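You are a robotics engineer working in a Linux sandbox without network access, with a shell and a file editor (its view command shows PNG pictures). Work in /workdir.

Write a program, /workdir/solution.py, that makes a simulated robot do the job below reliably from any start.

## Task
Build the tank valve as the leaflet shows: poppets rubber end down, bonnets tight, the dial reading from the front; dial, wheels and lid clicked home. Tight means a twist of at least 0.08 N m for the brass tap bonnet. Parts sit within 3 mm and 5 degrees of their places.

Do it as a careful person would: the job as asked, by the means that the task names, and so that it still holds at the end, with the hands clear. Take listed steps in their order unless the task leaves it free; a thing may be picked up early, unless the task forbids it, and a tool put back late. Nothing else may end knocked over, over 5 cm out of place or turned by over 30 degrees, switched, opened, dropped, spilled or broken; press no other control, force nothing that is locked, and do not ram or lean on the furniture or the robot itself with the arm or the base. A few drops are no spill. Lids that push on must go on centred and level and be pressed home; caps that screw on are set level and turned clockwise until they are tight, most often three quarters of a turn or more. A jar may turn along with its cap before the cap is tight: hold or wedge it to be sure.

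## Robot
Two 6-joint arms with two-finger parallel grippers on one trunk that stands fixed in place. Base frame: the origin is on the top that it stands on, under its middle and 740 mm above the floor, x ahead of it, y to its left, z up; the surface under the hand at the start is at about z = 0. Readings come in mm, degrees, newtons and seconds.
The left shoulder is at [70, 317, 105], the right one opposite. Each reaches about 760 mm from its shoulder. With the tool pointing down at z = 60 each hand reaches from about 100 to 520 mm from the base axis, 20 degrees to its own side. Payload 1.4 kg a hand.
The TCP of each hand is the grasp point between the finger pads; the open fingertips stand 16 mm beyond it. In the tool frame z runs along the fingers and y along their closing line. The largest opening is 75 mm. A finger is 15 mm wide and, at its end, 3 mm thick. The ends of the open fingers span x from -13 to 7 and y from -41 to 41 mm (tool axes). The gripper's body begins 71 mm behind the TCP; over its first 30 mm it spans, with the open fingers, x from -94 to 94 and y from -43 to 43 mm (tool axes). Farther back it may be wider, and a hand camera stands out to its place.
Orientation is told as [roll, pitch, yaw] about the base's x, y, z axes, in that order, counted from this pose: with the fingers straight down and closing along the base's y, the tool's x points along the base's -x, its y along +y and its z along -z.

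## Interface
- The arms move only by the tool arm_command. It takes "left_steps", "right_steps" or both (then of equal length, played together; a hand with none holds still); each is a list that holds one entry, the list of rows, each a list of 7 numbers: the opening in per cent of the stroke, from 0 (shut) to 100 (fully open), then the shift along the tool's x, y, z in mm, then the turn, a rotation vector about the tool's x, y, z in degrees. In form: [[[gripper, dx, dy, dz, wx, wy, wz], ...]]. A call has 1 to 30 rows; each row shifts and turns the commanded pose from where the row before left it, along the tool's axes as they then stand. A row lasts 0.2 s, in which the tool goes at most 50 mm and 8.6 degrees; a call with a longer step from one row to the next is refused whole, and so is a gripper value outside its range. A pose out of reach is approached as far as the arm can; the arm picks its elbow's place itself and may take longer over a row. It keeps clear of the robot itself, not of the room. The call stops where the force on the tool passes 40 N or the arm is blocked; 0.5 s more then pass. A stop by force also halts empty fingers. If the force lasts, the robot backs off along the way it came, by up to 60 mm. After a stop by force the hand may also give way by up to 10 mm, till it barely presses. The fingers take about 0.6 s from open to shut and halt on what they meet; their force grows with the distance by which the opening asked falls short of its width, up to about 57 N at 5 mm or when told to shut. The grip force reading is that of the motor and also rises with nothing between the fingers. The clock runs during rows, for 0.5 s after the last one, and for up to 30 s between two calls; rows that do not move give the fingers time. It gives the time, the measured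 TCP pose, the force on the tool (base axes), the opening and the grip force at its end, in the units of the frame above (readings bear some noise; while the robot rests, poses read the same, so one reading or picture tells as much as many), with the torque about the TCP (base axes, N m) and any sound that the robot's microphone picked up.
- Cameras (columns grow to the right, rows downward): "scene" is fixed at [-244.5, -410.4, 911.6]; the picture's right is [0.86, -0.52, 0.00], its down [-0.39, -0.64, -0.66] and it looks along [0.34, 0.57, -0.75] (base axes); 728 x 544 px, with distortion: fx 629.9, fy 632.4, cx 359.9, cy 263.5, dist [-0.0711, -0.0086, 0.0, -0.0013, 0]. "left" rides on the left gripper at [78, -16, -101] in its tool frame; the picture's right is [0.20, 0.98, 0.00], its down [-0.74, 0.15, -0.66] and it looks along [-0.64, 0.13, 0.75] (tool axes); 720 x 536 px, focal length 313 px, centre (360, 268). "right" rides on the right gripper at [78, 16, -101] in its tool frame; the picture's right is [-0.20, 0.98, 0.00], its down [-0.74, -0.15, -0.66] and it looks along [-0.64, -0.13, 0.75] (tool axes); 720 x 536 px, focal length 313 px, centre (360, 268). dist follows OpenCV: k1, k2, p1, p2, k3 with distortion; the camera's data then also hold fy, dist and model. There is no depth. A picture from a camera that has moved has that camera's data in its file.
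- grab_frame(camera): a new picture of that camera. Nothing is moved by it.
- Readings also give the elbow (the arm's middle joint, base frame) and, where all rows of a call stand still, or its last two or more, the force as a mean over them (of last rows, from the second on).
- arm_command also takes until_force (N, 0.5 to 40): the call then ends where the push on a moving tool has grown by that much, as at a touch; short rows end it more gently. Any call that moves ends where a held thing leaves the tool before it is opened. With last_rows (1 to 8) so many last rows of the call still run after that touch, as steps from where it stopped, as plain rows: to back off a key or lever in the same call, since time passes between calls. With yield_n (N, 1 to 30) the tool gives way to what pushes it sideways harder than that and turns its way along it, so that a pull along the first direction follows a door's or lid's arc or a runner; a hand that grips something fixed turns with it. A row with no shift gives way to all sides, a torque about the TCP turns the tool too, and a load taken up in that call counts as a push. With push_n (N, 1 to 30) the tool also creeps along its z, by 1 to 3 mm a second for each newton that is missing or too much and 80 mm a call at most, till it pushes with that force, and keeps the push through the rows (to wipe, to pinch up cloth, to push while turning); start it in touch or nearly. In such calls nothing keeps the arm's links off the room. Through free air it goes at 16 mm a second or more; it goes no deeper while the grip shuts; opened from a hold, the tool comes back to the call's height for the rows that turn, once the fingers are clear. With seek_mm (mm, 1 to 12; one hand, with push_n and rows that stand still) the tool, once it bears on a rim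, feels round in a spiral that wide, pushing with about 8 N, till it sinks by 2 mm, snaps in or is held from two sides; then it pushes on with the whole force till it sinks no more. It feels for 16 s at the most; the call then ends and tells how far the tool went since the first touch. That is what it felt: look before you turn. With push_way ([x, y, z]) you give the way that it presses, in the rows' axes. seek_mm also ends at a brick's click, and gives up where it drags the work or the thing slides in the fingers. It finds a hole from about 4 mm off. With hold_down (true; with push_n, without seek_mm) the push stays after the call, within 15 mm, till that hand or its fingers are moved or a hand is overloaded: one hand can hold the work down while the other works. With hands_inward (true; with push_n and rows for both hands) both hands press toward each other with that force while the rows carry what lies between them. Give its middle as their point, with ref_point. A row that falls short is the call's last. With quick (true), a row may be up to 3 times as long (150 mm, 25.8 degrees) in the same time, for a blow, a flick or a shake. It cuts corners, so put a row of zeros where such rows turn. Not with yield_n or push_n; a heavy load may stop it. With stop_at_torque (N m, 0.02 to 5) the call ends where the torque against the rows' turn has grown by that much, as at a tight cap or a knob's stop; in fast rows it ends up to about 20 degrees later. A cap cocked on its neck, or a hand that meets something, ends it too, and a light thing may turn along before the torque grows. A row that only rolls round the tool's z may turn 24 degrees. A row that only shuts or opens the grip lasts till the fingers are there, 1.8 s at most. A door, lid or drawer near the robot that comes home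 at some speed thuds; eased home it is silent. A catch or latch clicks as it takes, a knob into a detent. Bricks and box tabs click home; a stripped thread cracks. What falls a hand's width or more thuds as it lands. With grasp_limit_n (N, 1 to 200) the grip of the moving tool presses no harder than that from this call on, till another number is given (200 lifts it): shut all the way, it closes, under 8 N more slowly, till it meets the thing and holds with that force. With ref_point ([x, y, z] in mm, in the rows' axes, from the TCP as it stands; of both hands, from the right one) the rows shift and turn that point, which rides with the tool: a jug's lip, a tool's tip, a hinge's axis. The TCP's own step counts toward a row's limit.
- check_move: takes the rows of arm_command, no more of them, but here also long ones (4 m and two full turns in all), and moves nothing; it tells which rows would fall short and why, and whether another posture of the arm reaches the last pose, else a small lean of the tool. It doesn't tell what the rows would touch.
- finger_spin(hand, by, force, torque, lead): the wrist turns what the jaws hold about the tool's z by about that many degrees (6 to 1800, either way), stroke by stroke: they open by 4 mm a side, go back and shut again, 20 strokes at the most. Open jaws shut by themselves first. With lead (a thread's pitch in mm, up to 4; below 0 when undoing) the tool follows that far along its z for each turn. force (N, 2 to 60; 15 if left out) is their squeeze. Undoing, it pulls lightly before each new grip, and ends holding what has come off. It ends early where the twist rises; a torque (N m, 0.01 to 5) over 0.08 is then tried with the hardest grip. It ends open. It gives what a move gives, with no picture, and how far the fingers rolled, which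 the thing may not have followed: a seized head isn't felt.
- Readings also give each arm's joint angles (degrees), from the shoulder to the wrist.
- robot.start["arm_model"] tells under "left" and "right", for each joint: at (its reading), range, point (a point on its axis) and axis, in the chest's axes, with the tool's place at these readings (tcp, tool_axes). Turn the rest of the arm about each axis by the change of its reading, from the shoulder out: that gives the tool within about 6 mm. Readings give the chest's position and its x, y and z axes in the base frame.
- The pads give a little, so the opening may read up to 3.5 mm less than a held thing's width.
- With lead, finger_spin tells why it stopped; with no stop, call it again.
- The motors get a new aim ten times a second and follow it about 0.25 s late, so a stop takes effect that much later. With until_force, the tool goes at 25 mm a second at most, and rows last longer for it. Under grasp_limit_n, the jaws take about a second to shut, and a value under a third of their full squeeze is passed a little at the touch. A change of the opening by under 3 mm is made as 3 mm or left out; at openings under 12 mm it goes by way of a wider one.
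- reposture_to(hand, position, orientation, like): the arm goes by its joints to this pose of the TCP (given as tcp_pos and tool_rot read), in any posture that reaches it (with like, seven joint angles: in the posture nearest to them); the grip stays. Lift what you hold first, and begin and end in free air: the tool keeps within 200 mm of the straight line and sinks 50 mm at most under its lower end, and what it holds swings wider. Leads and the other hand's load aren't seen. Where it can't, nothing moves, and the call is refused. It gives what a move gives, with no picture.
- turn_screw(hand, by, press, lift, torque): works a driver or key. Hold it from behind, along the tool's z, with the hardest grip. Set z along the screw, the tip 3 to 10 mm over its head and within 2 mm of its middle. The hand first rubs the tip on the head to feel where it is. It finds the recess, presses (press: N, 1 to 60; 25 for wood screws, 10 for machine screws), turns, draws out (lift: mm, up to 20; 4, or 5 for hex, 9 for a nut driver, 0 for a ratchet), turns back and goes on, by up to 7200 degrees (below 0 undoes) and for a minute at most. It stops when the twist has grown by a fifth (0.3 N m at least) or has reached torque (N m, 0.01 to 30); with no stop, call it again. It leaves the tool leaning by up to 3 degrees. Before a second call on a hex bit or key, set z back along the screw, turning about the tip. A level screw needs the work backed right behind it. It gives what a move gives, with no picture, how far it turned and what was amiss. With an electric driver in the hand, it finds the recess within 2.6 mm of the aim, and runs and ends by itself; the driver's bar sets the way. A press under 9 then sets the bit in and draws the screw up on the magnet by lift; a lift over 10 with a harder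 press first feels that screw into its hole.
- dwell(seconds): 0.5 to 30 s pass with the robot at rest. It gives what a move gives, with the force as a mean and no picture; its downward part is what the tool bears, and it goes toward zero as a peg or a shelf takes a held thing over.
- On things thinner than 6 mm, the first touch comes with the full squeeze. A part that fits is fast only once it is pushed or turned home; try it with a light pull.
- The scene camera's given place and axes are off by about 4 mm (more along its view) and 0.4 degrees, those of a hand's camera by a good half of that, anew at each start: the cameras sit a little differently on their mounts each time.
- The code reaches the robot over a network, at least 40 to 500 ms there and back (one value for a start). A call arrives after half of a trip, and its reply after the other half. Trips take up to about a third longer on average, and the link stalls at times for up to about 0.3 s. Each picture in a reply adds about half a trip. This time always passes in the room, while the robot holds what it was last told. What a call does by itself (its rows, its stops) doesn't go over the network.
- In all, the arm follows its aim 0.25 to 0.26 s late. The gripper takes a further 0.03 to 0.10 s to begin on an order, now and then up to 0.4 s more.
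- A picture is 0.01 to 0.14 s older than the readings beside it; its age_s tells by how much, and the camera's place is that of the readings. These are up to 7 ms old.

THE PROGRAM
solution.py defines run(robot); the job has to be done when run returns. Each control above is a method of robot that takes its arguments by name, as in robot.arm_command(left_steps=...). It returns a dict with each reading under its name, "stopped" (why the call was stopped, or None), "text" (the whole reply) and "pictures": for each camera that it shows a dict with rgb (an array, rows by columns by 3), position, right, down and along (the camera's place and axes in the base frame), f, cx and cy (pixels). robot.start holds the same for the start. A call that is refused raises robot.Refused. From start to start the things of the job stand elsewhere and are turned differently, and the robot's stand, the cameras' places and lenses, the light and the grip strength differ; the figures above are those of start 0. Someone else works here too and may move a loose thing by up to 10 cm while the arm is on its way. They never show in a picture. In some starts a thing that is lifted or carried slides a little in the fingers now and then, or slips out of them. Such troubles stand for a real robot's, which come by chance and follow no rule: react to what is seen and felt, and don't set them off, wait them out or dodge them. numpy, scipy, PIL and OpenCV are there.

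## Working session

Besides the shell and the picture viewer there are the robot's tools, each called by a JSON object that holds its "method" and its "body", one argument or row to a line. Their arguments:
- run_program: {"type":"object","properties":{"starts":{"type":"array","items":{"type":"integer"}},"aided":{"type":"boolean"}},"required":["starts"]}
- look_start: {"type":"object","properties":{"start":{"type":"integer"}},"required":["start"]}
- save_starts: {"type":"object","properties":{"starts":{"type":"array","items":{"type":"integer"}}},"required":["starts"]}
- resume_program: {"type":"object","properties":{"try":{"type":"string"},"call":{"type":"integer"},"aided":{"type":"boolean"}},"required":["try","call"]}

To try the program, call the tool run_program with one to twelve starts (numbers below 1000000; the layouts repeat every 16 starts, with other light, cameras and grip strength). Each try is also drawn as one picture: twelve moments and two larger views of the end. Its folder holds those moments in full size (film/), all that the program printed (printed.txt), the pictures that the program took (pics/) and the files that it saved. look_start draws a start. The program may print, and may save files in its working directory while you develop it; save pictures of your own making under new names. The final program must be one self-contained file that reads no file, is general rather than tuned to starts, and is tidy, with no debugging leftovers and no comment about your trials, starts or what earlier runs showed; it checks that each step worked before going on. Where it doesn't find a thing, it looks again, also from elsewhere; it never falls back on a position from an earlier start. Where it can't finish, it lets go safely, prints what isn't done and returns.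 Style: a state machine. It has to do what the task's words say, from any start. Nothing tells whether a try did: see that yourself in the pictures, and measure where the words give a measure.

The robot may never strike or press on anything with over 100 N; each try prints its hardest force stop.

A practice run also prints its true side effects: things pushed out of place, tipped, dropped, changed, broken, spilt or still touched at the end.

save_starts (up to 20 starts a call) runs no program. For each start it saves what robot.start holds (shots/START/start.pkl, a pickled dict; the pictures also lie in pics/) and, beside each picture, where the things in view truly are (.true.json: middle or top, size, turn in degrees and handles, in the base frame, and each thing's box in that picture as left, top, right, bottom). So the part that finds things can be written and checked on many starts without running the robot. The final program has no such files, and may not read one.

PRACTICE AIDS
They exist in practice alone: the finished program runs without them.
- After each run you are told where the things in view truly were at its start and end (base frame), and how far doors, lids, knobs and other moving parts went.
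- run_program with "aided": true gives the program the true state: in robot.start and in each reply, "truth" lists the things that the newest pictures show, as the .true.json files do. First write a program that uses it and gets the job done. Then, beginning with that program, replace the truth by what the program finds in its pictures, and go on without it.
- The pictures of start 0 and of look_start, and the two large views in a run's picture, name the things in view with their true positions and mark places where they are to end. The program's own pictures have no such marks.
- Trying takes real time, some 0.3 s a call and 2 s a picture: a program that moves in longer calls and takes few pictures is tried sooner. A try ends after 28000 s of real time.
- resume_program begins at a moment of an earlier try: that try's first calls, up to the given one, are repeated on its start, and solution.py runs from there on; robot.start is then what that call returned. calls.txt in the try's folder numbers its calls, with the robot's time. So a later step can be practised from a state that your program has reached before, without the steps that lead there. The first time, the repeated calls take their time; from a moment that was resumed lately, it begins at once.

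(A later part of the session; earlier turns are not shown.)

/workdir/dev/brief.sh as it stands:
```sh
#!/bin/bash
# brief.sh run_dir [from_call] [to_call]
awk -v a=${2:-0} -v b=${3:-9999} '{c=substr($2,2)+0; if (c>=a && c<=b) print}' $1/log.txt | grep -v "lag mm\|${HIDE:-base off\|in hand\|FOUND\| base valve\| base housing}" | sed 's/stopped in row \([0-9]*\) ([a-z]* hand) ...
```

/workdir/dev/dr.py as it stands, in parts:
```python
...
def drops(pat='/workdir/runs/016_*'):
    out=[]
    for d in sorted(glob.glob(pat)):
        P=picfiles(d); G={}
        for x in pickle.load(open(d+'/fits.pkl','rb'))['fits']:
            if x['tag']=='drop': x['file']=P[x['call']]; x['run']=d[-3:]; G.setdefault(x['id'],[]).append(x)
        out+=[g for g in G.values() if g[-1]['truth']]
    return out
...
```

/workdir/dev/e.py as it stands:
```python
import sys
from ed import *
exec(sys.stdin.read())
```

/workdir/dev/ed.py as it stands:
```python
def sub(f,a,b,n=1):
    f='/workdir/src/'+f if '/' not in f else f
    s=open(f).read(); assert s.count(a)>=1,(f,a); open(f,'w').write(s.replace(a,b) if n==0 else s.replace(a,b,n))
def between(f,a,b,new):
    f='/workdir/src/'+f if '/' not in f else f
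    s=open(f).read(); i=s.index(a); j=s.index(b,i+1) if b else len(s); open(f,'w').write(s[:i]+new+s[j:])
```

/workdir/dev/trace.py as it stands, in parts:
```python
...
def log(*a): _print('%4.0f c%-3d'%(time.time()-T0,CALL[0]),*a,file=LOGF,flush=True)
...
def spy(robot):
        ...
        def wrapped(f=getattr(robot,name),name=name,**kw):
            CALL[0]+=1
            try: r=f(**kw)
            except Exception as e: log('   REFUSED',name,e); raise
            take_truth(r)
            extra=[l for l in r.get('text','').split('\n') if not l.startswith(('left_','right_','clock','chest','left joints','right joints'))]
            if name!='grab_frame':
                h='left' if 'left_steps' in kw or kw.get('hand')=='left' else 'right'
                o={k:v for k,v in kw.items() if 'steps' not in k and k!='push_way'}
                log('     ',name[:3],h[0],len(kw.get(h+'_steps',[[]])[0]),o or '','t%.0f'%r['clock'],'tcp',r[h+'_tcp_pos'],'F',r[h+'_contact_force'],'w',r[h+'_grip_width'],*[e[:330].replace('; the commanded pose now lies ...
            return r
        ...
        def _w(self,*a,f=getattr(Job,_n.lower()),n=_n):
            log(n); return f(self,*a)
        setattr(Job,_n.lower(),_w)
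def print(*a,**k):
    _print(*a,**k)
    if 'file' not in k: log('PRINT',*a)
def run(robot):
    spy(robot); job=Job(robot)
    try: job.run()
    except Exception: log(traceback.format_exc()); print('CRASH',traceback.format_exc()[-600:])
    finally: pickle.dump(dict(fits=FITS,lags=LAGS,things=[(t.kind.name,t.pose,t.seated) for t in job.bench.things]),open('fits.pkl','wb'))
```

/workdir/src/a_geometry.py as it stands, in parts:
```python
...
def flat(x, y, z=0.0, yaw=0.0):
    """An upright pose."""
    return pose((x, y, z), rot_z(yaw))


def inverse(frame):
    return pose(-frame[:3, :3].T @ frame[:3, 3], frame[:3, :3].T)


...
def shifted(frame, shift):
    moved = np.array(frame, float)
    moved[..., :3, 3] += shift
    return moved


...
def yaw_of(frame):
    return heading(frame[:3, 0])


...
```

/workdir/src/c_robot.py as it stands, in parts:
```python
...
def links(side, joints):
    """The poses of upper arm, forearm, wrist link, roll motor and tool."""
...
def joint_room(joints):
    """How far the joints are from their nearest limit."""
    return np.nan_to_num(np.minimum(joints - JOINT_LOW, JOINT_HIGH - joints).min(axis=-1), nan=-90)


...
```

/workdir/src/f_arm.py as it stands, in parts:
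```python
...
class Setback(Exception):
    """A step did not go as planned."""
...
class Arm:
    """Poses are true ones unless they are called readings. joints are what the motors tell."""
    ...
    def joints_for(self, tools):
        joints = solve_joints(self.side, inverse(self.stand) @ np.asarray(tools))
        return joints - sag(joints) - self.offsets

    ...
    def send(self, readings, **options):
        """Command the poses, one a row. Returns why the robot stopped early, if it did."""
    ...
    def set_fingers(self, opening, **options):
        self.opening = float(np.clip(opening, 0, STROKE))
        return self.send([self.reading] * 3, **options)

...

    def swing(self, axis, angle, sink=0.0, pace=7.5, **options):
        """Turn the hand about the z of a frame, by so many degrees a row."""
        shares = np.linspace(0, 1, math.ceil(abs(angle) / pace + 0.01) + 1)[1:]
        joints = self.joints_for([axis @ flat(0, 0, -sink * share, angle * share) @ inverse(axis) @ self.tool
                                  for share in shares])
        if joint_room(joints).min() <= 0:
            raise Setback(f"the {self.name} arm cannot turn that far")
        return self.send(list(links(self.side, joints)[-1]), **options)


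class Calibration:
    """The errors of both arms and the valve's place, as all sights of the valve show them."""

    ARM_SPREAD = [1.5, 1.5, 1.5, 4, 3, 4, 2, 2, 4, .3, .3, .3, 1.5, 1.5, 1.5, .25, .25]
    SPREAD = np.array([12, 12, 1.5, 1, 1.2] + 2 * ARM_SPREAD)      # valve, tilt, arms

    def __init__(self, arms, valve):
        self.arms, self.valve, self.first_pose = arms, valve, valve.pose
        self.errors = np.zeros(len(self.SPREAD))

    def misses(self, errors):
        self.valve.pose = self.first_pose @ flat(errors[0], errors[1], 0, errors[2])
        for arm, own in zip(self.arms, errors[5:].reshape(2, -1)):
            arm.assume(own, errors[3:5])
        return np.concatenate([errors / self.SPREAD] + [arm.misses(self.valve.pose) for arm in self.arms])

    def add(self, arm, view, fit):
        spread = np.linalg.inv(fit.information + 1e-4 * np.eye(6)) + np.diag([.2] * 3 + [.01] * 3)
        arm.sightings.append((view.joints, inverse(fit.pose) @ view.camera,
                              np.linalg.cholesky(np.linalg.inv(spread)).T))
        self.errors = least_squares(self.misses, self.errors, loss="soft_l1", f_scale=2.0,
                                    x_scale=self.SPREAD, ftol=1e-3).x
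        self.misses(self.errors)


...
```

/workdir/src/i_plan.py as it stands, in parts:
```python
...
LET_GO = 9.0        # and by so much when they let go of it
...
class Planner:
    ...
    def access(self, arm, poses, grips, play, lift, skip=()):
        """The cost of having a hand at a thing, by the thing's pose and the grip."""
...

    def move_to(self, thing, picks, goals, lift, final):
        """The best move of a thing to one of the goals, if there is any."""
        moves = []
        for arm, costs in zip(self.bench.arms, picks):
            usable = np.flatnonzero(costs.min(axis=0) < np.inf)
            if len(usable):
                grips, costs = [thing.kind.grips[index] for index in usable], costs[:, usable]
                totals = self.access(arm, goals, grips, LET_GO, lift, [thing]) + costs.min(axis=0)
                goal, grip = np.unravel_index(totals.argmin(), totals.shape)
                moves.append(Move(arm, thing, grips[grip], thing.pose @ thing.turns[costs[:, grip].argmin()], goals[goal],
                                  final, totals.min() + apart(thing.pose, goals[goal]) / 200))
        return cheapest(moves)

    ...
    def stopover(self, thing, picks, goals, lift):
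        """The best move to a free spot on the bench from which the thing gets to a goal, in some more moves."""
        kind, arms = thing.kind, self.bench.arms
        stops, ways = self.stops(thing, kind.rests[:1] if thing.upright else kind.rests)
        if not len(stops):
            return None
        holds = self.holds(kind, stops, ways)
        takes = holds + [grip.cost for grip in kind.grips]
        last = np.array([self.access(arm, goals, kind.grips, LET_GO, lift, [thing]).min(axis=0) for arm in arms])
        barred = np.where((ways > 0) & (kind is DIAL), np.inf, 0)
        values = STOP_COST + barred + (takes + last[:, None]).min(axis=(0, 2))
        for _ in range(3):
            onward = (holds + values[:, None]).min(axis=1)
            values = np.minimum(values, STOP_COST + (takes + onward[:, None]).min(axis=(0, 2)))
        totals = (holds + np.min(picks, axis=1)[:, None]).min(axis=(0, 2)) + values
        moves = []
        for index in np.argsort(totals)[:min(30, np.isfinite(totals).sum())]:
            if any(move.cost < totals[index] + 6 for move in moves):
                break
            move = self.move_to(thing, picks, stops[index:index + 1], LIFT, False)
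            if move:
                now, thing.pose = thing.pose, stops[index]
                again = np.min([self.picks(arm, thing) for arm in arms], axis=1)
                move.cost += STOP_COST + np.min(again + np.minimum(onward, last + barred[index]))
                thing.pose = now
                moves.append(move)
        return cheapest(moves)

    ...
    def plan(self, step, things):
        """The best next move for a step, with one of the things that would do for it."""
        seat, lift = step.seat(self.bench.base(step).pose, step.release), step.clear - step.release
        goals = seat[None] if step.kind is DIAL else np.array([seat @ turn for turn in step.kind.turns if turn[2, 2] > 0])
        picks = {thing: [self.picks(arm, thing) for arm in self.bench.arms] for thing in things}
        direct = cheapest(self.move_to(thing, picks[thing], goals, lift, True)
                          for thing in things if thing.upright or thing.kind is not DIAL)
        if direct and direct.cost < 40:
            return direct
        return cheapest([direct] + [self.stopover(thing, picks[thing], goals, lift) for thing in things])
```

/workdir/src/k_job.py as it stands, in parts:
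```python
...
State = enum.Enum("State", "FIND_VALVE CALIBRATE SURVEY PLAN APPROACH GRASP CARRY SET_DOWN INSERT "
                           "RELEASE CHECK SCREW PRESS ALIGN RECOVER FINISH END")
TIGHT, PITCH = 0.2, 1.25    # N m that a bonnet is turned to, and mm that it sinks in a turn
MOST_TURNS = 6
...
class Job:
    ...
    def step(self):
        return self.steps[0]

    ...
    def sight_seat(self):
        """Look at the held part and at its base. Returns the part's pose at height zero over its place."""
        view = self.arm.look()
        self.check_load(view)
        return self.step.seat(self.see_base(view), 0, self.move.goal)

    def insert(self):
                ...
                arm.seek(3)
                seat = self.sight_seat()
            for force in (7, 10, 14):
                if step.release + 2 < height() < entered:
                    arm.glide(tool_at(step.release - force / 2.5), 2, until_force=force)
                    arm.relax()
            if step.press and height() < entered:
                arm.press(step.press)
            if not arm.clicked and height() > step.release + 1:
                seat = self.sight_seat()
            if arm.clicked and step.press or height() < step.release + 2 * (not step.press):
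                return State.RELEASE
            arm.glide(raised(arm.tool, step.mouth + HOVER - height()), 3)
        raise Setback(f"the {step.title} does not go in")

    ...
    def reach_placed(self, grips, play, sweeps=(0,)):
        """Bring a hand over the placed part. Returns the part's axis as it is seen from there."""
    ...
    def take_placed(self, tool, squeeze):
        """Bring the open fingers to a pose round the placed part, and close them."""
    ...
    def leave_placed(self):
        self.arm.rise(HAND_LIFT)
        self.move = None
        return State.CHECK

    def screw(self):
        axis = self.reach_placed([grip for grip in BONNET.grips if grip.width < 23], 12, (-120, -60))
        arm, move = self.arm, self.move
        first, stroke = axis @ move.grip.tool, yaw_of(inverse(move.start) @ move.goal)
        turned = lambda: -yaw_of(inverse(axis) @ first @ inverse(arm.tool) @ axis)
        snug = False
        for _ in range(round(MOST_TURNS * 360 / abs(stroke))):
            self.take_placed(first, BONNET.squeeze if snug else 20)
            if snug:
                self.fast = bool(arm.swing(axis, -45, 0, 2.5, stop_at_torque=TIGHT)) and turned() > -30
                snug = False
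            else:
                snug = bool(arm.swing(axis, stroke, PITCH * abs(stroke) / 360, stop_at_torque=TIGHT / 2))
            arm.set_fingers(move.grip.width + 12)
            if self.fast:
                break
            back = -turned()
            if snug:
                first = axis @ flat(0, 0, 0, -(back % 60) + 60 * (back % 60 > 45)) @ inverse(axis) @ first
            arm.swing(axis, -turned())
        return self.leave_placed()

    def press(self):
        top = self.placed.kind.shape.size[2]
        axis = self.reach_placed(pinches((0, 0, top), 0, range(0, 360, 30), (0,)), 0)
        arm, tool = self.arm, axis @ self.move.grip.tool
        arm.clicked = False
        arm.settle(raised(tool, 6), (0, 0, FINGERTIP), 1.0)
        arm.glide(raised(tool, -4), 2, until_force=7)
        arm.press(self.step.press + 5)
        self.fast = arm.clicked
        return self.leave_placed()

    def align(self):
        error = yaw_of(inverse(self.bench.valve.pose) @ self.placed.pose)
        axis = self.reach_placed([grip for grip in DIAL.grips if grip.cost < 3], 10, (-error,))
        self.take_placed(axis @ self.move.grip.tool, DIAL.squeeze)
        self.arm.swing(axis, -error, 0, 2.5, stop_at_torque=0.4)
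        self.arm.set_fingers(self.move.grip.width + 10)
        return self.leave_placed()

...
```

```bash
cd /workdir && python3 dev/e.py <<'E'
between('k_job.py','    def screw(self):','    def press(self):','''    def screw(self):
        axis = self.reach_placed([grip for grip in BONNET.grips if grip.width < 23], 12, (-140, -80))
        arm, move = self.arm, self.move
        first, stroke = axis @ move.grip.tool, 20 + yaw_of(inverse(move.start) @ move.goal)
        for _ in range(round(MOST_TURNS * 360 / abs(stroke))):
            self.take_placed(first, 20)
            if arm.swing(axis, stroke, PITCH, TIGHT / 2):
                arm.set_fingers(0, grasp_limit_n=BONNET.squeeze)
                self.fast = arm.swing(axis, -20, PITCH, TIGHT, 2.0)
            arm.set_fingers(move.grip.width + 12)
            if self.fast:
                break
            arm.swing(axis, yaw_of(first @ inverse(arm.tool)))
        return self.leave_placed()

''')
sub('k_job.py','self.arm.swing(axis, -error, 0, 2.5, stop_at_torque=0.4)','self.arm.swing(axis, -error, 0, 0.4, 2.0)')
between('f_arm.py','    def swing(self','class Calibration:','''    def swing(self, axis, angle, pitch=0.0, torque=None, pace=7.5):
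        """Turn the hand about the z of a frame, by so many degrees a row, along a thread with a pitch.
        Returns whether the twist rose to the torque."""
        angles = np.linspace(0, angle, math.ceil(abs(angle) / pace + 0.01) + 1)[1:]
        joints = self.joints_for([axis @ flat(0, 0, pitch * yaw / 360, yaw) @ inverse(axis) @ self.tool for yaw in angles])
        if joint_room(joints).min() <= 0:
            raise Setback(f"the {self.name} arm cannot turn that far")
        stopped = self.send(list(links(self.side, joints)[-1]), **({"stop_at_torque": torque} if torque else {}))
        if stopped and "torque" not in stopped:
            raise Setback(f"the {self.name} hand was stopped as it turned ({stopped})")
        return bool(stopped)


''')
sub('k_job.py','''            if not arm.clicked and height() > step.release + 1:
                seat = self.sight_seat()
            if arm.clicked and step.press or height() < step.release + 2 * (not step.press):
''','''            if not arm.clicked and height() > step.release + 1:
                seat = self.sight_seat()
            if arm.clicked and step.press or height() < step.release + (1 if step.press else 2):
''')
sub('i_plan.py','direct.cost < 40','direct.cost < 25')
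sub('i_plan.py','''                totals = self.access(arm, goals, grips, LET_GO, lift, [thing]) + costs.min(axis=0)
''','''                totals = self.drops(arm, thing, goals, grips, lift, final) + costs.min(axis=0)
''')
sub('i_plan.py','''    def move_to(self, thing, picks''','''    def drops(self, arm, thing, goals, grips, lift, final):
        """The costs of leaving a thing, by the goal and the grip. A part goes in best under an upright hand."""
        return self.access(arm, goals, grips, LET_GO, lift, [thing]) + [final * 25 * (1 + grip.spot[2, 2]) for grip in grips]

    def move_to(self, thing, picks''')
sub('i_plan.py','''self.access(arm, goals, kind.grips, LET_GO, lift, [thing]).min(axis=0) for arm''','''self.drops(arm, thing, goals, kind.grips, lift, True).min(axis=0) for arm''')
E
python3 - <<'E'
import re
s=open('/workdir/dev/trace.py').read()
s=s.replace("""'w',r[h+'_grip_width'],""","""'w',r[h+'_grip_width'],*(['T',r[h+'_wrist_torque'],'yaw',r[h+'_tool_rot'][2]] if 'stop_at_torque' in kw else []),""")
s=s.replace("""            log(n); return f(self,*a)""","""            log(n); snapshot(self,n); return f(self,*a)""")
s=s.replace("def print(*a,**k):","""import copy,zlib,base64,os
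def snapshot(job,n):
    if n not in ('PLAN','SCREW','INSERT','PRESS','ALIGN','CHECK','RECOVER'): return
    class P(pickle.Pickler):
        def persistent_id(s,o):
            if o is job.robot: return ('robot',)
            if isinstance(o,Kind): return ('kind',o.name)
            if isinstance(o,Step): return ('step',o.title)
            if isinstance(o,View): return ('view',)
            if isinstance(o,Grip):
                for k in LOOSE_THINGS:
                    for i,g in enumerate(k.grips):
                        if g is o: return ('grip',k.name,o.spot.tolist(),o.bite,o.width,o.cost)
        def reducer_override(s,o):
            return NotImplemented
    def enc(o,memo):
        if id(o) in memo: return ('ref',memo[id(o)])
        if o is job.robot: return ('robot',)
        if isinstance(o,Kind): return ('kind',o.name)
        if isinstance(o,Step): return ('step',o.title)
        if isinstance(o,(View,np.random.Generator)): return ('val',None)
        if isinstance(o,(list,tuple,set)): return (type(o).__name__,[enc(x,memo) for x in o])
        if type(o).__name__ in('Job','Arm','Bench','Eyes','Planner','Spotter','Calibration','Search','Move','Load','Thing','Grip','Lead'):
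            memo[id(o)]=len(memo); return ('obj',type(o).__name__,memo[id(o)],{k:enc(v,memo) for k,v in vars(o).items() if k!='leads'})
        return ('val',o)
    os.makedirs('states',exist_ok=True); pickle.dump((n,enc(job,{})),open('states/%03d_%s.pkl'%(CALL[0],n),'wb'))
def revive(data,robot):
    K={k.name:k for k in list(LOOSE_THINGS)+[VALVE,STAND,LEAFLET]}; memo={}
    def dec(e):
        t=e[0]
        if t=='ref': return memo[e[1]]
        if t=='robot': return robot
        if t=='kind': return K[e[1]]
        if t=='step': return next(s for s in LEAFLET_STEPS if s.title==e[1])
        if t=='val': return e[1]
        if t=='obj':
            o=memo[e[2]]=object.__new__(globals()[e[1]]); vars(o).update({k:dec(v) for k,v in e[3].items()}); return o
        return dict(list=list,tuple=tuple,set=set)[t](dec(x) for x in e[1])
    n,e=data; job=dec(e); job.bench.dice=np.random.default_rng(0); job.spotter.leads=[]
    return n,job
RESUME={}
def print(*a,**k):""")
s=s.replace(s[s.index("    class P(pickle"):s.index("    def enc(o,memo)")],"")
s=s.replace("""    spy(robot); job=Job(robot)
""","""    spy(robot); job=None
    if RESUME:
        CALL[0]=RESUME['call']; n,job=revive(pickle.loads(zlib.decompress(base64.b64decode(RESUME['data']))),robot)
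        job.find_valve=lambda: (delattr(job,'find_valve'),State[n])[1]
    job=job or Job(robot)
""")
open('/workdir/dev/trace.py','w').write(s)
E
cat > dev/res.sh <<'E'
#!/bin/bash
# res.sh run_dir call_STATE [extra]: build a solution.py that resumes from that snapshot
cd /workdir; python3 - $1/states/$2.pkl ${2%_*} > v/resume.py <<'P'
import sys,zlib,base64
print("RESUME.update(call=%d,data=%r)"%(int(sys.argv[2]),base64.b64encode(zlib.compress(open(sys.argv[1],'rb').read())).decode()))
P
dev/build.sh dev/trace.py v/resume.py "${@:3}"
E
chmod +x dev/res.sh
cat > dev/inject.py <<'E'

# ---- dev only: miss the hole on purpose at the first try, to test the recovery ----
_rng=np.random.default_rng(int(time.time()*1000)%100000); _seen=set(); _ins=Job.insert; _see=Job.see_base; _OFF=[None,0]
def _insert(self):
    _OFF[0]=None
    if self.step.title not in _seen:
        _seen.add(self.step.title); a=_rng.uniform(0,6.28); _OFF[:]=2.4*np.array([math.cos(a),math.sin(a),0]),2; log('INJECT',_OFF[0])
    try: return _ins(self)
    finally: _OFF[0]=None
def _see_base(self,view):
    r=_see(self,view)
    if _OFF[0] is not None and _OFF[1]>0: _OFF[1]-=1; r=shifted(r,_OFF[0])
    return r
Job.insert=_insert; Job.see_base=_see_base
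_sw=Arm.swing; _did=set()
_al=Job.sight_seat
def _ss2(self):
    s=_al(self)
    return s@flat(0,0,0,4) if self.step.kind is DIAL else s
Job.sight_seat=_ss2
E
dev/build.sh dev/trace.py dev/inject.py; OMP_NUM_THREADS=1 python3 dev/g1.py 2>&1 | cut -c1-130 | tail -70
```

```text
2609 solution.py
== 0 valve [315.52 250.52   0.     0.     0.     0.15]
  left bonnet      left  cost  34.3 from [228. 584.] tilt 37/52 w 25 bite 4  0.5s
  right bonnet     left  cost  68.1 from [255. 500.] tilt 0/0 w 25 bite 4 RELAY [136. 510.  11.] 90>90 0.3s
  right bonnet     left  cost  33.9 from [136. 510.] tilt 45/45 w 25 bite 4  0.4s
== 1 valve [ 315.61 -299.29    0.      0.      0.     -0.12]
  right bonnet     right cost  36.2 from [202.  26.] tilt 38/52 w 25 bite 4  0.4s
  green wheel      right cost  16.3 from [382. 188.] tilt 30/30 w 33 bite 1  0.3s
  right hose stub  right cost  24.7 from [ 199. -747.] tilt 15/15 w 40 bite 4.0 RELAY [210.  60.   0.] 0>0 0.3s
== 2 valve [315.8  -98.87   0.     0.     0.     0.01]
  right hose stub  right cost  21.3 from [ 236. -237.] tilt 0/0 w 40 bite 4.0 RELAY [ 300. -450.    0.] 0>0 0.3s
== 3 valve [315.5  -98.95   0.     0.     0.    -0.06]
  right bonnet     left  cost  57.9 from [157. 269.] tilt 38/52 w 25 bite 4  0.4s
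== 4 valve [314.88 -99.95   0.     0.     0.     0.02]
  right bonnet     left  cost  34.8 from [327. 212.] tilt 45/45 w 25 bite 4  0.4s
== 5 valve [ 315.93 -301.22    0.      0.      0.      0.12]
  right bonnet     right cost  68.1 from [182.  26.] tilt 0/0 w 25 bite 4 RELAY [106.  98.  11.] 90>90 0.5s
  right bonnet     right cost  34.5 from [106.  98.] tilt 45/45 w 25 bite 4  0.5s
== 6 valve [ 314.81 -199.31    0.      0.      0.     -0.06]
  right bonnet     left  cost  51.5 from [280. 169.] tilt 52/38 w 25 bite 1 RELAY [120.  30.   0.] 90>0 0.4s
  lid              left  cost  21.7 from [556. 137.] tilt 38/38 w 37 bite 5  0.1s
== 7 valve [315.49 -99.42   0.     0.     0.    -0.09]
  right bonnet     left  cost  35.3 from [233. 238.] tilt 45/45 w 25 bite 4  0.5s
== 8 valve [315.47  -0.49   0.     0.     0.     0.05]
  right bonnet     left  cost  45.8 from [157. 410.] tilt 38/52 w 25 bite 4  0.5s
== 9 valve [314.97  -0.69   0.     0.     0.    -0.04]
  right bonnet     left  cost  43.0 from [244. 238.] tilt 37/52 w 25 bite 4  0.6s
  right hose stub  right cost  15.1 from [ 421. -388.] tilt 30/30 w 31.5 bite 5  0.1s
== 10 valve [500.69 -84.69   0.     0.     0.    90.04]
  right bonnet     left  cost  70.5 from [ 122. -154.] tilt 8/8 w 25 bite 4 RELAY [390. 106.  11.] 90>90 0.2s
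  right bonnet     right cost  33.2 from [390. 106.] tilt 45/45 w 25 bite 4  0.3s
  housing: NO PLAN [array([753.,  14.,   0.,   0.,   0., -81.])] 0.0s
  left hose stub: NO PLAN [array([ 615., -125.,    0.,   -0.,   -0., -141.]), array([ 750., -116.,    0.,   -0.,   -0., -120.])] 0
  right hose stub: NO PLAN [array([ 750., -116.,    0.,   -0.,   -0., -120.])] 0.1s
== 11 valve [315.43   0.21   0.     0.     0.     0.02]
  right bonnet     left  cost  69.6 from [235. 298.] tilt 8/8 w 25 bite 4 RELAY [316. 180.  11.] 90>90 0.3s
  right bonnet     right cost  33.8 from [316. 180.] tilt 38/52 w 25 bite 4  0.3s
  right hose stub  right cost  15.9 from [ 431. -361.] tilt 23/23 w 26 bite 5  0.1s
== 12 valve [ 316.32 -100.4     0.      0.      0.     -0.21]
  left bonnet      right cost  38.4 from [162.  97.] tilt 52/37 w 25 bite 1  0.8s
  right bonnet     left  cost  70.2 from [358. 174.] tilt 0/0 w 25 bite 4 RELAY [308. 284.  11.] 90>90 0.4s
  right bonnet     left  cost  36.3 from [308. 284.] tilt 38/52 w 25 bite 4  0.5s
  right hose stub  right cost  53.8 from [ 148. -333.] tilt 15/15 w 31.5 bite 5 RELAY [ 300. -450.    0.] 0>0 0.2s
== 13 valve [314.61   0.36   0.     0.     0.    -0.05]
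  right bonnet     left  cost  69.5 from [145. 350.] tilt 30/60 w 25 bite 4  0.3s
  left hose stub   right cost  25.3 from [ 414. -225.] tilt 23/23 w 40 bite 4.0 RELAY [210. 210.   0.] 0>0 0.6s
== 14 valve [ 315.51 -200.65    0.      0.      0.      0.06]
  right bonnet     left  cost  43.9 from [379. 228.] tilt 38/52 w 25 bite 4  0.5s
  red wheel        left  cost  21.8 from [341. -84.] tilt 30/30 w 33 bite 1  0.2s
  right hose stub  right cost  21.0 from [ 267. -313.] tilt 0/0 w 40 bite 4.0 RELAY [ 270. -510.    0.] 0>0 0.3s
  lid              right cost  21.4 from [480. 112.] tilt 38/38 w 37 bite 5  0.1s
== 15 valve [315.7  -98.77   0.     0.     0.    -0.02]
  left bonnet      left  cost  32.8 from [295.  64.] tilt 45/45 w 25 bite 4  0.8s
  right bonnet     left  cost  34.7 from [273. 176.] tilt 45/45 w 25 bite 4  0.5s
```

{"method": "run_program", "body": {
  "starts": [130,131,133,136,137,142]
}}

```text
start 130: the program ran to its end; ended at 1179 s after 500 calls; force stops 0; side effects: none; picture: runs/021_start130/film.png
truly, at the start (base frame, mm): tap poppet middle [125.0, 6.0, 24.0], turned -77.0 degrees; tap poppet middle [171.0, -82.0, 14.0], turned -155.0 degrees; gauge magnet rotor middle [362.0, 300.0, 10.0], turned 77.0 degrees; yellow valve housing middle [378.0, -347.0, 38.0], turned 87.0 degrees; vent hose stub middle [236.0, -237.0, 19.0], turned 119.0 degrees; vent hose stub middle [350.0, -483.0, 19.0], turned 30.0 degrees; brass tap bonnet middle [154.0, 176.0, 16.0], turned -51.0 degrees; green hand wheel middle [278.0, 326.0, 8.0], turned 77.0 degrees; level dial middle [318.0, 187.0, 8.0], turned 148.0 degrees; clear housing lid middle [455.0, 144.0, 14.0], turned 33.0 degrees; tank valve leaflet middle [578.0,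 -278.0, 133.0], turned -89.0 degrees; small drilled block middle [129.0, -14.0, 11.0], turned -77.0 degrees
truly, at the end (base frame, mm): yellow valve housing middle [315.0, -100.0, 78.0], turned 90.0 degrees; vent hose stub middle [315.0, -178.0, 97.0], turned -90.0 degrees; vent hose stub middle [315.0, -22.0, 97.0], turned 90.0 degrees; brass tap bonnet middle [329.0, -73.0, 88.0], turned -120.0 degrees; red hand wheel middle [329.0, -73.0, 101.0], turned 30.0 degrees; brass tap bonnet middle [329.0, -127.0, 88.0], turned -120.0 degrees; level dial middle [293.0, -100.0, 82.0], turned -89.0 degrees; clear housing lid middle [315.0, -100.0, 123.0], turned -90.0 degrees
Setback: the green wheel has slipped out of the fingers
The valve is built.

start 131: the program ran to its end; ended at 1019 s after 497 calls; force stops 0; side effects: none; picture: runs/021_start131/film.png
truly, at the start (base frame, mm): tap poppet middle [174.0, 80.0, 24.0], turned -76.0 degrees; tap poppet middle [192.0, -69.0, 14.0], turned 35.0 degrees; gauge magnet rotor middle [414.0, 0.0, 10.0], turned -63.0 degrees; yellow valve housing middle [425.0, -323.0, 38.0], turned -149.0 degrees; vent hose stub middle [406.0, -459.0, 19.0], turned 43.0 degrees; vent hose stub middle [125.0, -496.0, 19.0], turned -94.0 degrees; brass tap bonnet middle [328.0, 185.0, 16.0], turned -104.0 degrees; red hand wheel middle [129.0, -86.0, 8.0], turned -86.0 degrees; brass tap bonnet middle [173.0, 272.0, 11.0], turned 11.0 degrees; green hand wheel middle [50.0, 98.0, 8.0], turned 27.0 degrees; level dial middle [321.0, 236.0, 8.0], turned -94.0 degrees; clear housing lid middle [446.0, 119.0, 14.0], turned 174.0 degrees; tank valve leaflet middle [653.0, -135.0, 133.0], turned -91.0 degrees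; small drilled block middle [179.0, 60.0, 11.0], turned -76.0 degrees
truly, at the end (base frame, mm): yellow valve housing middle [315.0, -100.0, 78.0], turned -90.0 degrees; vent hose stub middle [316.0, -22.0, 97.0], turned 90.0 degrees; vent hose stub middle [315.0, -177.0, 97.0], turned -90.0 degrees; brass tap bonnet middle [329.0, -73.0, 88.0], turned -60.0 degrees; red hand wheel middle [329.0, -73.0, 101.0], turned -90.0 degrees; brass tap bonnet middle [329.0, -127.0, 88.0], turned 60.0 degrees; green hand wheel middle [329.0, -127.0, 101.0], turned -30.0 degrees; level dial middle [293.0, -100.0, 82.0], turned -89.0 degrees; clear housing lid middle [315.0, -100.0, 123.0], turned 90.0 degrees
The valve is built.

start 133: the program ran to its end; ended at 1089 s after 423 calls; force stops 0; side effects: none; picture: runs/021_start133/film.png
truly, at the start (base frame, mm): tap poppet middle [276.0, -59.0, 24.0], turned -54.0 degrees; tap poppet middle [357.0, -152.0, 14.0], turned -14.0 degrees; gauge magnet rotor middle [356.0, 123.0, 10.0], turned -149.0 degrees; yellow valve housing middle [150.0, -520.0, 38.0], turned -148.0 degrees; vent hose stub middle [402.0, -553.0, 19.0], turned -39.0 degrees; vent hose stub middle [499.0, -360.0, 19.0], turned 6.0 degrees; brass tap bonnet middle [166.0, 28.0, 11.0], turned 174.0 degrees; red hand wheel middle [262.0, -166.0, 8.0], turned 27.0 degrees; brass tap bonnet middle [262.0, 18.0, 16.0], turned -57.0 degrees; green hand wheel middle [467.0, 64.0, 8.0], turned 99.0 degrees; clear housing lid middle [457.0, -83.0, 14.0], turned 179.0 degrees; tank valve leaflet middle [660.0, -353.0, 133.0], turned -89.0 degrees; small drilled block middle [287.0, -75.0, 11.0], turned -54.0 degrees
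truly, at the end (base frame, mm): tap poppet middle [329.0, -325.0, 77.0], turned 36.0 degrees; gauge magnet rotor middle [356.0, 123.0, 10.0], turned -149.0 degrees; yellow valve housing middle [150.0, -520.0, 38.0], turned -148.0 degrees; vent hose stub middle [402.0, -553.0, 19.0], turned -39.0 degrees; vent hose stub middle [499.0, -360.0, 19.0], turned 6.0 degrees; brass tap bonnet middle [276.0, -485.0, 11.0], turned -150.0 degrees; red hand wheel middle [262.0, -166.0, 8.0], turned 27.0 degrees; green hand wheel middle [467.0, 64.0, 8.0], turned 99.0 degrees; level dial middle [255.0, 75.0, 8.0], turned 20.0 degrees; clear housing lid middle [457.0, -83.0, 14.0], turned 179.0 degrees
Setback: the poppet has slipped out of the fingers
Setback: the bonnet has slid in the fingers
Not done: right bonnet, rotor, dial, red wheel, green wheel, housing, left hose stub, right hose stub, lid

start 136: the program ran to its end; ended at 1143 s after 524 calls; force stops 0; side effects: none; picture: runs/021_start136/film.png
truly, at the start (base frame, mm): tap poppet middle [304.0, 209.0, 24.0], turned -58.0 degrees; gauge magnet rotor middle [447.0, 79.0, 10.0], turned -122.0 degrees; yellow valve housing middle [422.0, -243.0, 38.0], turned 71.0 degrees; vent hose stub middle [294.0, -362.0, 19.0], turned -177.0 degrees; vent hose stub middle [158.0, -210.0, 19.0], turned -14.0 degrees; red hand wheel middle [160.0, 91.0, 8.0], turned 33.0 degrees; brass tap bonnet middle [172.0, 406.0, 11.0], turned -15.0 degrees; green hand wheel middle [463.0, 196.0, 8.0], turned 21.0 degrees; level dial middle [382.0, 410.0, 8.0], turned 67.0 degrees; clear housing lid middle [519.0, 334.0, 14.0], turned 18.0 degrees; small drilled block middle [315.0, 192.0, 11.0], turned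 -58.0 degrees; tank valve leaflet middle [662.0, -111.0, 133.0], turned -92.0 degrees
truly, at the end (base frame, mm): yellow valve housing middle [315.0, 0.0, 78.0], turned 90.0 degrees; vent hose stub middle [315.0, -78.0, 97.0], turned -90.0 degrees; vent hose stub middle [315.0, 77.0, 97.0], turned 90.0 degrees; brass tap bonnet middle [329.0, 27.0, 88.0], turned -180.0 degrees; red hand wheel middle [329.0, 27.0, 101.0], turned -31.0 degrees; level dial middle [293.0, 0.0, 82.0], turned -89.0 degrees; clear housing lid middle [315.0, 0.0, 123.0], turned 0.0 degrees; small drilled block middle [314.0, 191.0, 11.0], turned -57.0 degrees
Setback: the rotor has slid in the fingers
Setback: the green wheel has slipped out of the fingers
The valve is built.

start 137: the program ran to its end; ended at 1147 s after 515 calls; force stops 0; side effects: none; picture: runs/021_start137/film.png
truly, at the start (base frame, mm): tap poppet middle [371.0, 178.0, 24.0], turned -65.0 degrees; tap poppet middle [171.0, 82.0, 14.0], turned 175.0 degrees; gauge magnet rotor middle [318.0, 450.0, 10.0], turned 118.0 degrees; yellow valve housing middle [259.0, -244.0, 38.0], turned -160.0 degrees; vent hose stub middle [386.0, -262.0, 19.0], turned 85.0 degrees; vent hose stub middle [421.0, -388.0, 19.0], turned 95.0 degrees; brass tap bonnet middle [145.0, 234.0, 16.0], turned -63.0 degrees; red hand wheel middle [137.0, 1.0, 8.0], turned -103.0 degrees; brass tap bonnet middle [236.0, 252.0, 11.0], turned 120.0 degrees; green hand wheel middle [462.0, 39.0, 8.0], turned -87.0 degrees; level dial middle [331.0, 318.0, 8.0], turned -119.0 degrees; clear housing lid middle [532.0, 373.0, 14.0], turned 88.0 degrees; small drilled block middle [379.0, 160.0, 11.0], turned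 -65.0 degrees; tank valve leaflet middle [633.0, -27.0, 133.0], turned -98.0 degrees
truly, at the end (base frame, mm): yellow valve housing middle [315.0, 0.0, 78.0], turned -90.0 degrees; vent hose stub middle [314.0, 78.0, 97.0], turned 90.0 degrees; vent hose stub middle [315.0, -78.0, 97.0], turned -90.0 degrees; brass tap bonnet middle [329.0, 27.0, 88.0], turned 120.0 degrees; red hand wheel middle [329.0, 27.0, 101.0], turned -150.0 degrees; brass tap bonnet middle [329.0, -27.0, 88.0], turned -180.0 degrees; green hand wheel middle [329.0, -27.0, 101.0], turned -120.0 degrees; level dial middle [293.0, 0.0, 82.0], turned -90.0 degrees; clear housing lid middle [315.0, 0.0, 123.0], turned 0.0 degrees
Setback: the hose stub has slipped out of the fingers
The valve is built.

start 142: the program ran to its end; ended at 1068 s after 478 calls; force stops 0; side effects: none; picture: runs/021_start142/film.png
truly, at the start (base frame, mm): tap poppet middle [128.0, -10.0, 24.0], turned -119.0 degrees; tap poppet middle [109.0, -45.0, 24.0], turned -119.0 degrees; gauge magnet rotor middle [336.0, -13.0, 10.0], turned 57.0 degrees; yellow valve housing middle [83.0, -614.0, 38.0], turned 24.0 degrees; vent hose stub middle [409.0, -454.0, 19.0], turned 54.0 degrees; vent hose stub middle [267.0, -313.0, 19.0], turned 66.0 degrees; brass tap bonnet middle [173.0, 106.0, 16.0], turned -85.0 degrees; red hand wheel middle [341.0, -84.0, 8.0], turned 81.0 degrees; brass tap bonnet middle [380.0, 244.0, 11.0], turned 87.0 degrees; green hand wheel middle [149.0, -208.0, 8.0], turned 24.0 degrees; level dial middle [265.0, 206.0, 8.0], turned -152.0 degrees; clear housing lid middle [480.0, 112.0, 14.0], turned -64.0 degrees; tank valve leaflet middle [624.0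, -258.0, 133.0], turned -85.0 degrees; small drilled block middle [118.0, -27.0, 11.0], turned -119.0 degrees
truly, at the end (base frame, mm): yellow valve housing middle [315.0, -200.0, 78.0], turned -90.0 degrees; vent hose stub middle [316.0, -123.0, 97.0], turned 90.0 degrees; vent hose stub middle [315.0, -278.0, 97.0], turned -90.0 degrees; brass tap bonnet middle [329.0, -173.0, 88.0], turned -120.0 degrees; red hand wheel middle [329.0, -173.0, 101.0], turned 150.0 degrees; brass tap bonnet middle [329.0, -227.0, 88.0], turned 121.0 degrees; green hand wheel middle [329.0, -227.0, 101.0], turned -90.0 degrees; level dial middle [293.0, -200.0, 82.0], turned -90.0 degrees; clear housing lid middle [315.0, -200.0, 123.0], turned -90.0 degrees
The valve is built.
```

```bash
cd /workdir && grep "MOVE right bonnet\|PRINT\|SCREW" runs/021_start133/log.txt | cut -c1-150 | head -22; n=$(grep "SCREW" runs/021_start137/log.txt | head -1 | awk '{print substr($2,2)}'); W=190 dev/brief.sh runs/021_start137 $n $((n+14)) | sed 's/{.grasp_limit_n.: \([0-9]*\)}/g\1/; s/{.stop_at_torque.: \([0-9.]*\)}/T\1/'; echo ...; m=$(grep "CHECK" runs/021_start137/log.txt | awk -v n=$n '{c=substr($2,2)+0; if (c>n) {print c; exit}}'); W=220 dev/brief.sh runs/021_start137 $((m-8)) $((m+1)) | sed 's/{.grasp_limit_n.: \([0-9]*\)}/g\1/; s/{.stop_at_torque.: \([0-9.]*\)}/T\1/'
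```

```text
 197 c72  PRINT Setback: the poppet has slipped out of the fingers
 287 c135 SCREW
 369 c200 MOVE right bonnet right cost 68.0 from [166.2  27.1  10.9] tilt 0/0 w 25 bite 4 RELAY [150.  -73.8  10.9] tilt 90>90
 385 c214 MOVE right bonnet right cost 33.7 from [150.3 -89.   10.9] tilt 45/45 w 25 bite 4 final
 438 c246 PRINT Setback: the bonnet has slid in the fingers
 452 c255 MOVE right bonnet right cost 54.9 from [ 270.6 -480.3   10.9] tilt 37/52 w 25 bite 4 final
 456 c258 MOVE right bonnet right cost 50.0 from [ 275.4 -484.    10.9] tilt 38/52 w 25 bite 1 final
 462 c262 MOVE right bonnet right cost 54.9 from [ 275.3 -484.4   10.9] tilt 38/52 w 25 bite 4 final
 467 c266 MOVE right bonnet right cost 48.7 from [ 276.5 -484.    10.9] tilt 37/52 w 25 bite 1 final
 473 c270 MOVE right bonnet right cost 54.9 from [ 276.9 -486.3   10.9] tilt 38/52 w 25 bite 4 final
 480 c275 MOVE right bonnet right cost 54.9 from [ 276.6 -484.2   10.9] tilt 38/52 w 25 bite 4 final
 486 c280 MOVE right bonnet right cost 49.2 from [ 276.6 -484.9   10.9] tilt 38/52 w 25 bite 1 final
 492 c284 MOVE right bonnet right cost 48.9 from [ 276.5 -485.4   10.9] tilt 38/52 w 25 bite 1 final
 497 c288 MOVE right bonnet right cost 54.9 from [ 276.3 -486.3   10.9] tilt 38/52 w 25 bite 4 final
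 501 c292 MOVE right bonnet right cost 47.5 from [ 277.4 -484.    10.9] tilt 38/52 w 25 bite 1 final
 507 c296 MOVE right bonnet right cost 54.9 from [ 276.2 -484.1   10.9] tilt 38/52 w 25 bite 4 final
 513 c300 MOVE right bonnet right cost 54.9 from [ 275.5 -484.1   10.9] tilt 37/52 w 25 bite 4 final
 521 c306 MOVE right bonnet right cost 54.9 from [ 275.7 -484.9   10.9] tilt 38/52 w 25 bite 4 final
 526 c310 MOVE right bonnet right cost 54.9 from [ 275.4 -485.2   10.9] tilt 37/52 w 25 bite 4 final
 531 c314 MOVE right bonnet right cost 48.2 from [ 277.2 -483.9   10.9] tilt 38/52 w 25 bite 1 final
 538 c319 MOVE right bonnet right cost 48.6 from [ 277.2 -483.9   10.9] tilt 37/52 w 25 bite 1 final
 544 c324 MOVE right bonnet right cost 54.0 from [ 276.1 -484.8   10.9] tilt 37/52 w 25 bite 1 final
c120 check bonnet q0.81 182 at [330. 26.4 92.7] tilt 0.2 yaw -0.1
c120 off [ 0.2 -0.1 4.5 -0.2 -0. -0. ] likeness fast False
c120 SCREW
c121 arm r 24 t296 tcp [286.6, -299.9, 432.0] F [1.7, 0.1, 0.1] w 31.1
c122 arm l 14 t300 tcp [328.6, 29.8, 127.0] F [0.7, -0.3, -0.6] w 33.8
c124 arm l 6 u12 t303 tcp [328.3, 27.8, 101.9] F [-0.9, -0.5, -0.6] w 33.8
c125 arm l 3 g20 t305 tcp [328.4, 28.1, 100.7] F [-0.3, 1.7, -0.5] w 21.7
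c126 arm l 17 T0.1 t310 tcp [327.2, 33.2, 100.2] F [0.8, -0.5, 0.3] w 21.7 T [-0.08, -0.05, 0.05] yaw -86.8
c127 arm l 3 t311 tcp [327.6, 33.4, 100.4] F [-1.3, 1.5, -1.2] w 33.7
c128 arm l 17 t315 tcp [327.0, 26.3, 100.9] F [1.9, -2.0, 0.0] w 33.7
c129 arm l 1 t316 tcp [328.9, 28.9, 101.3] F [1.3, -0.6, -0.6] w 33.7
c130 arm l 3 g20 t319 tcp [329.3, 29.3, 101.7] F [0.9, -0.7, -0.1] w 21.7
c131 arm l 17 T0.1 t323 tcp [327.0, 33.1, 101.1] F [1.5, -1.3, 0.9] w 21.7 T [-0.02, 0.05, 0.01] yaw -86.5
c132 arm l 3 t324 tcp [327.2, 33.1, 101.1] F [-0.1, -0.8, -0.2] w 33.7
c133 arm l 16 t328 tcp [328.3, 26.1, 101.9] F [-1.4, 1.1, -0.4] w 33.7
c134 arm l 1 t330 tcp [328.2, 28.3, 102.1] F [-1.2, 0.8, -0.7] w 33.7
...
c177 arm l 3 t446 tcp [328.0, 32.4, 102.7] F [0.2, -0.3, 0.5] w 33.7
c178 arm l 16 t450 tcp [328.2, 29.2, 101.8] F [0.7, -1.6, 0.6] w 33.7
c179 arm l 1 t451 tcp [328.2, 27.7, 103.1] F [-0.7, 0.6, -0.4] w 33.7
c180 arm l 3 g20 t453 tcp [327.8, 28.1, 102.3] F [1.4, 0.5, -0.3] w 21.7
c181 arm l 17 T0.1 t458 tcp [326.9, 34.1, 101.6] F [1.3, 0.0, -0.3] w 21.7 T [0.0, 0.11, -0.13] yaw -77.8 stopped in row 17 (left hand): the torque grew by the amount asked; the commanded pose is now t
c182 arm l 3 {'grasp_limit_n': 57.0} t459 tcp [327.1, 34.3, 101.6] F [0.3, 0.0, -0.7] w 21.2
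c183 arm l 11 T0.2 t462 tcp [327.2, 34.1, 101.5] F [-0.5, 1.7, -0.2] w 21.2 T [-0.06, -0.11, -0.04] yaw -88.0 stopped in row 9 (left hand): the torque grew by the amount asked; the commanded pose is no
c184 arm l 3 t464 tcp [327.3, 34.2, 101.5] F [-0.9, -0.2, -0.4] w 34.2
c185 arm l 4 t466 tcp [327.1, 34.6, 127.6] F [-2.1, 0.5, -0.5] w 34.2
c185 CHECK
c186 check bonnet q0.71 257 at [329.5 26.7 88.1] tilt 2.1 yaw -1.3
c186 off [ 0.1 0.6 -0.1 1.6 -1.3 0. ] likeness fast True
c186 SURVEY
c186 PLAN
c186 MOVE right bonnet left cost 36.0 from [236.7 252.2 10.9] tilt 45/45 w 25 bite 4 final
c186 APPROACH
```

```bash
cd /workdir && W=190 dev/brief.sh runs/021_start133 252 272 | grep -v "SURVEY\|PLAN\|APPROACH"; NOBASE=1 R=32 SZ=300 python3 dev/show.py runs/021_start133 256-284
```

```text
c252 arm r 1 t639 tcp [259.5, -499.6, 36.7] F [0.4, 0.4, 0.3] w 20.8
c253 arm r 7 u5 t641 tcp [260.1, -500.1, 30.9] F [0.2, 0.2, 0.0] w 20.8 STOP6
c254 arm r 3 t643 tcp [260.1, -500.1, 31.0] F [-0.1, -0.3, -0.3] w 34.0
c255 arm r 6 t645 tcp [260.4, -498.6, 75.0] F [0.0, -2.1, 1.0] w 34.0
c255 MOVE right bonnet right cost 54.9 from [ 270.6 -480.3 10.9] tilt 37/52 w 25 bite 4 final
c256 confirm bonnet False at [ 270.6 -480.3 10.9] tilt 90 yaw -150 doubt 1.6 scores [0.0]
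c256 view 256 leads [] missing ['bonnet']
c257 arm r 15 t651 tcp [214.3, -353.5, 181.6] F [-0.7, -0.5, -0.1] w 14.9
c258 view 258 leads [] missing []
c258 MOVE right bonnet right cost 50.0 from [ 275.4 -484. 10.9] tilt 38/52 w 25 bite 1 final
c259 arm r 15 t656 tcp [263.1, -503.5, 74.5] F [-0.5, -1.0, 0.2] w 47.0
c260 confirm bonnet False at [ 275.4 -484. 10.9] tilt 90 yaw -149 doubt 2.6 scores [0.0]
c260 view 260 leads [] missing ['bonnet']
c261 arm r 15 t662 tcp [139.2, -454.2, 225.3] F [-0.4, 0.0, 0.3] w 14.9
c262 view 262 leads [] missing []
c262 MOVE right bonnet right cost 54.9 from [ 275.3 -484.4 10.9] tilt 38/52 w 25 bite 4 final
c263 arm r 15 t667 tcp [263.5, -502.4, 72.6] F [0.4, -1.0, 0.8] w 47.0
c264 confirm bonnet False at [ 275.3 -484.4 10.9] tilt 90 yaw -151 doubt 2.3 scores [0.0]
c264 view 264 leads [] missing ['bonnet']
c265 arm r 16 t672 tcp [176.9, -491.8, 205.7] F [-0.2, 0.1, 0.0] w 14.9
c266 view 266 leads [] missing []
c266 MOVE right bonnet right cost 48.7 from [ 276.5 -484. 10.9] tilt 37/52 w 25 bite 1 final
c267 arm r 16 t678 tcp [261.6, -502.9, 76.6] F [-0.2, 0.3, -0.1] w 47.0
c268 confirm bonnet False at [ 276.5 -484. 10.9] tilt 90 yaw -150 doubt 1.8 scores [0.0]
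c268 view 268 leads [] missing ['bonnet']
c269 arm r 16 t683 tcp [112.9, -483.8, 167.1] F [-0.9, -0.8, 0.9] w 14.9
c270 view 270 leads [] missing []
c270 MOVE right bonnet right cost 54.9 from [ 276.9 -486.3 10.9] tilt 38/52 w 25 bite 4 final
c271 arm r 15 t689 tcp [266.4, -503.1, 72.1] F [-0.5, 1.1, -0.5] w 47.0
c272 confirm bonnet False at [ 276.9 -486.3 10.9] tilt 90 yaw -151 doubt 2.4 scores [0.0]
c272 view 272 leads [] missing ['bonnet']
```

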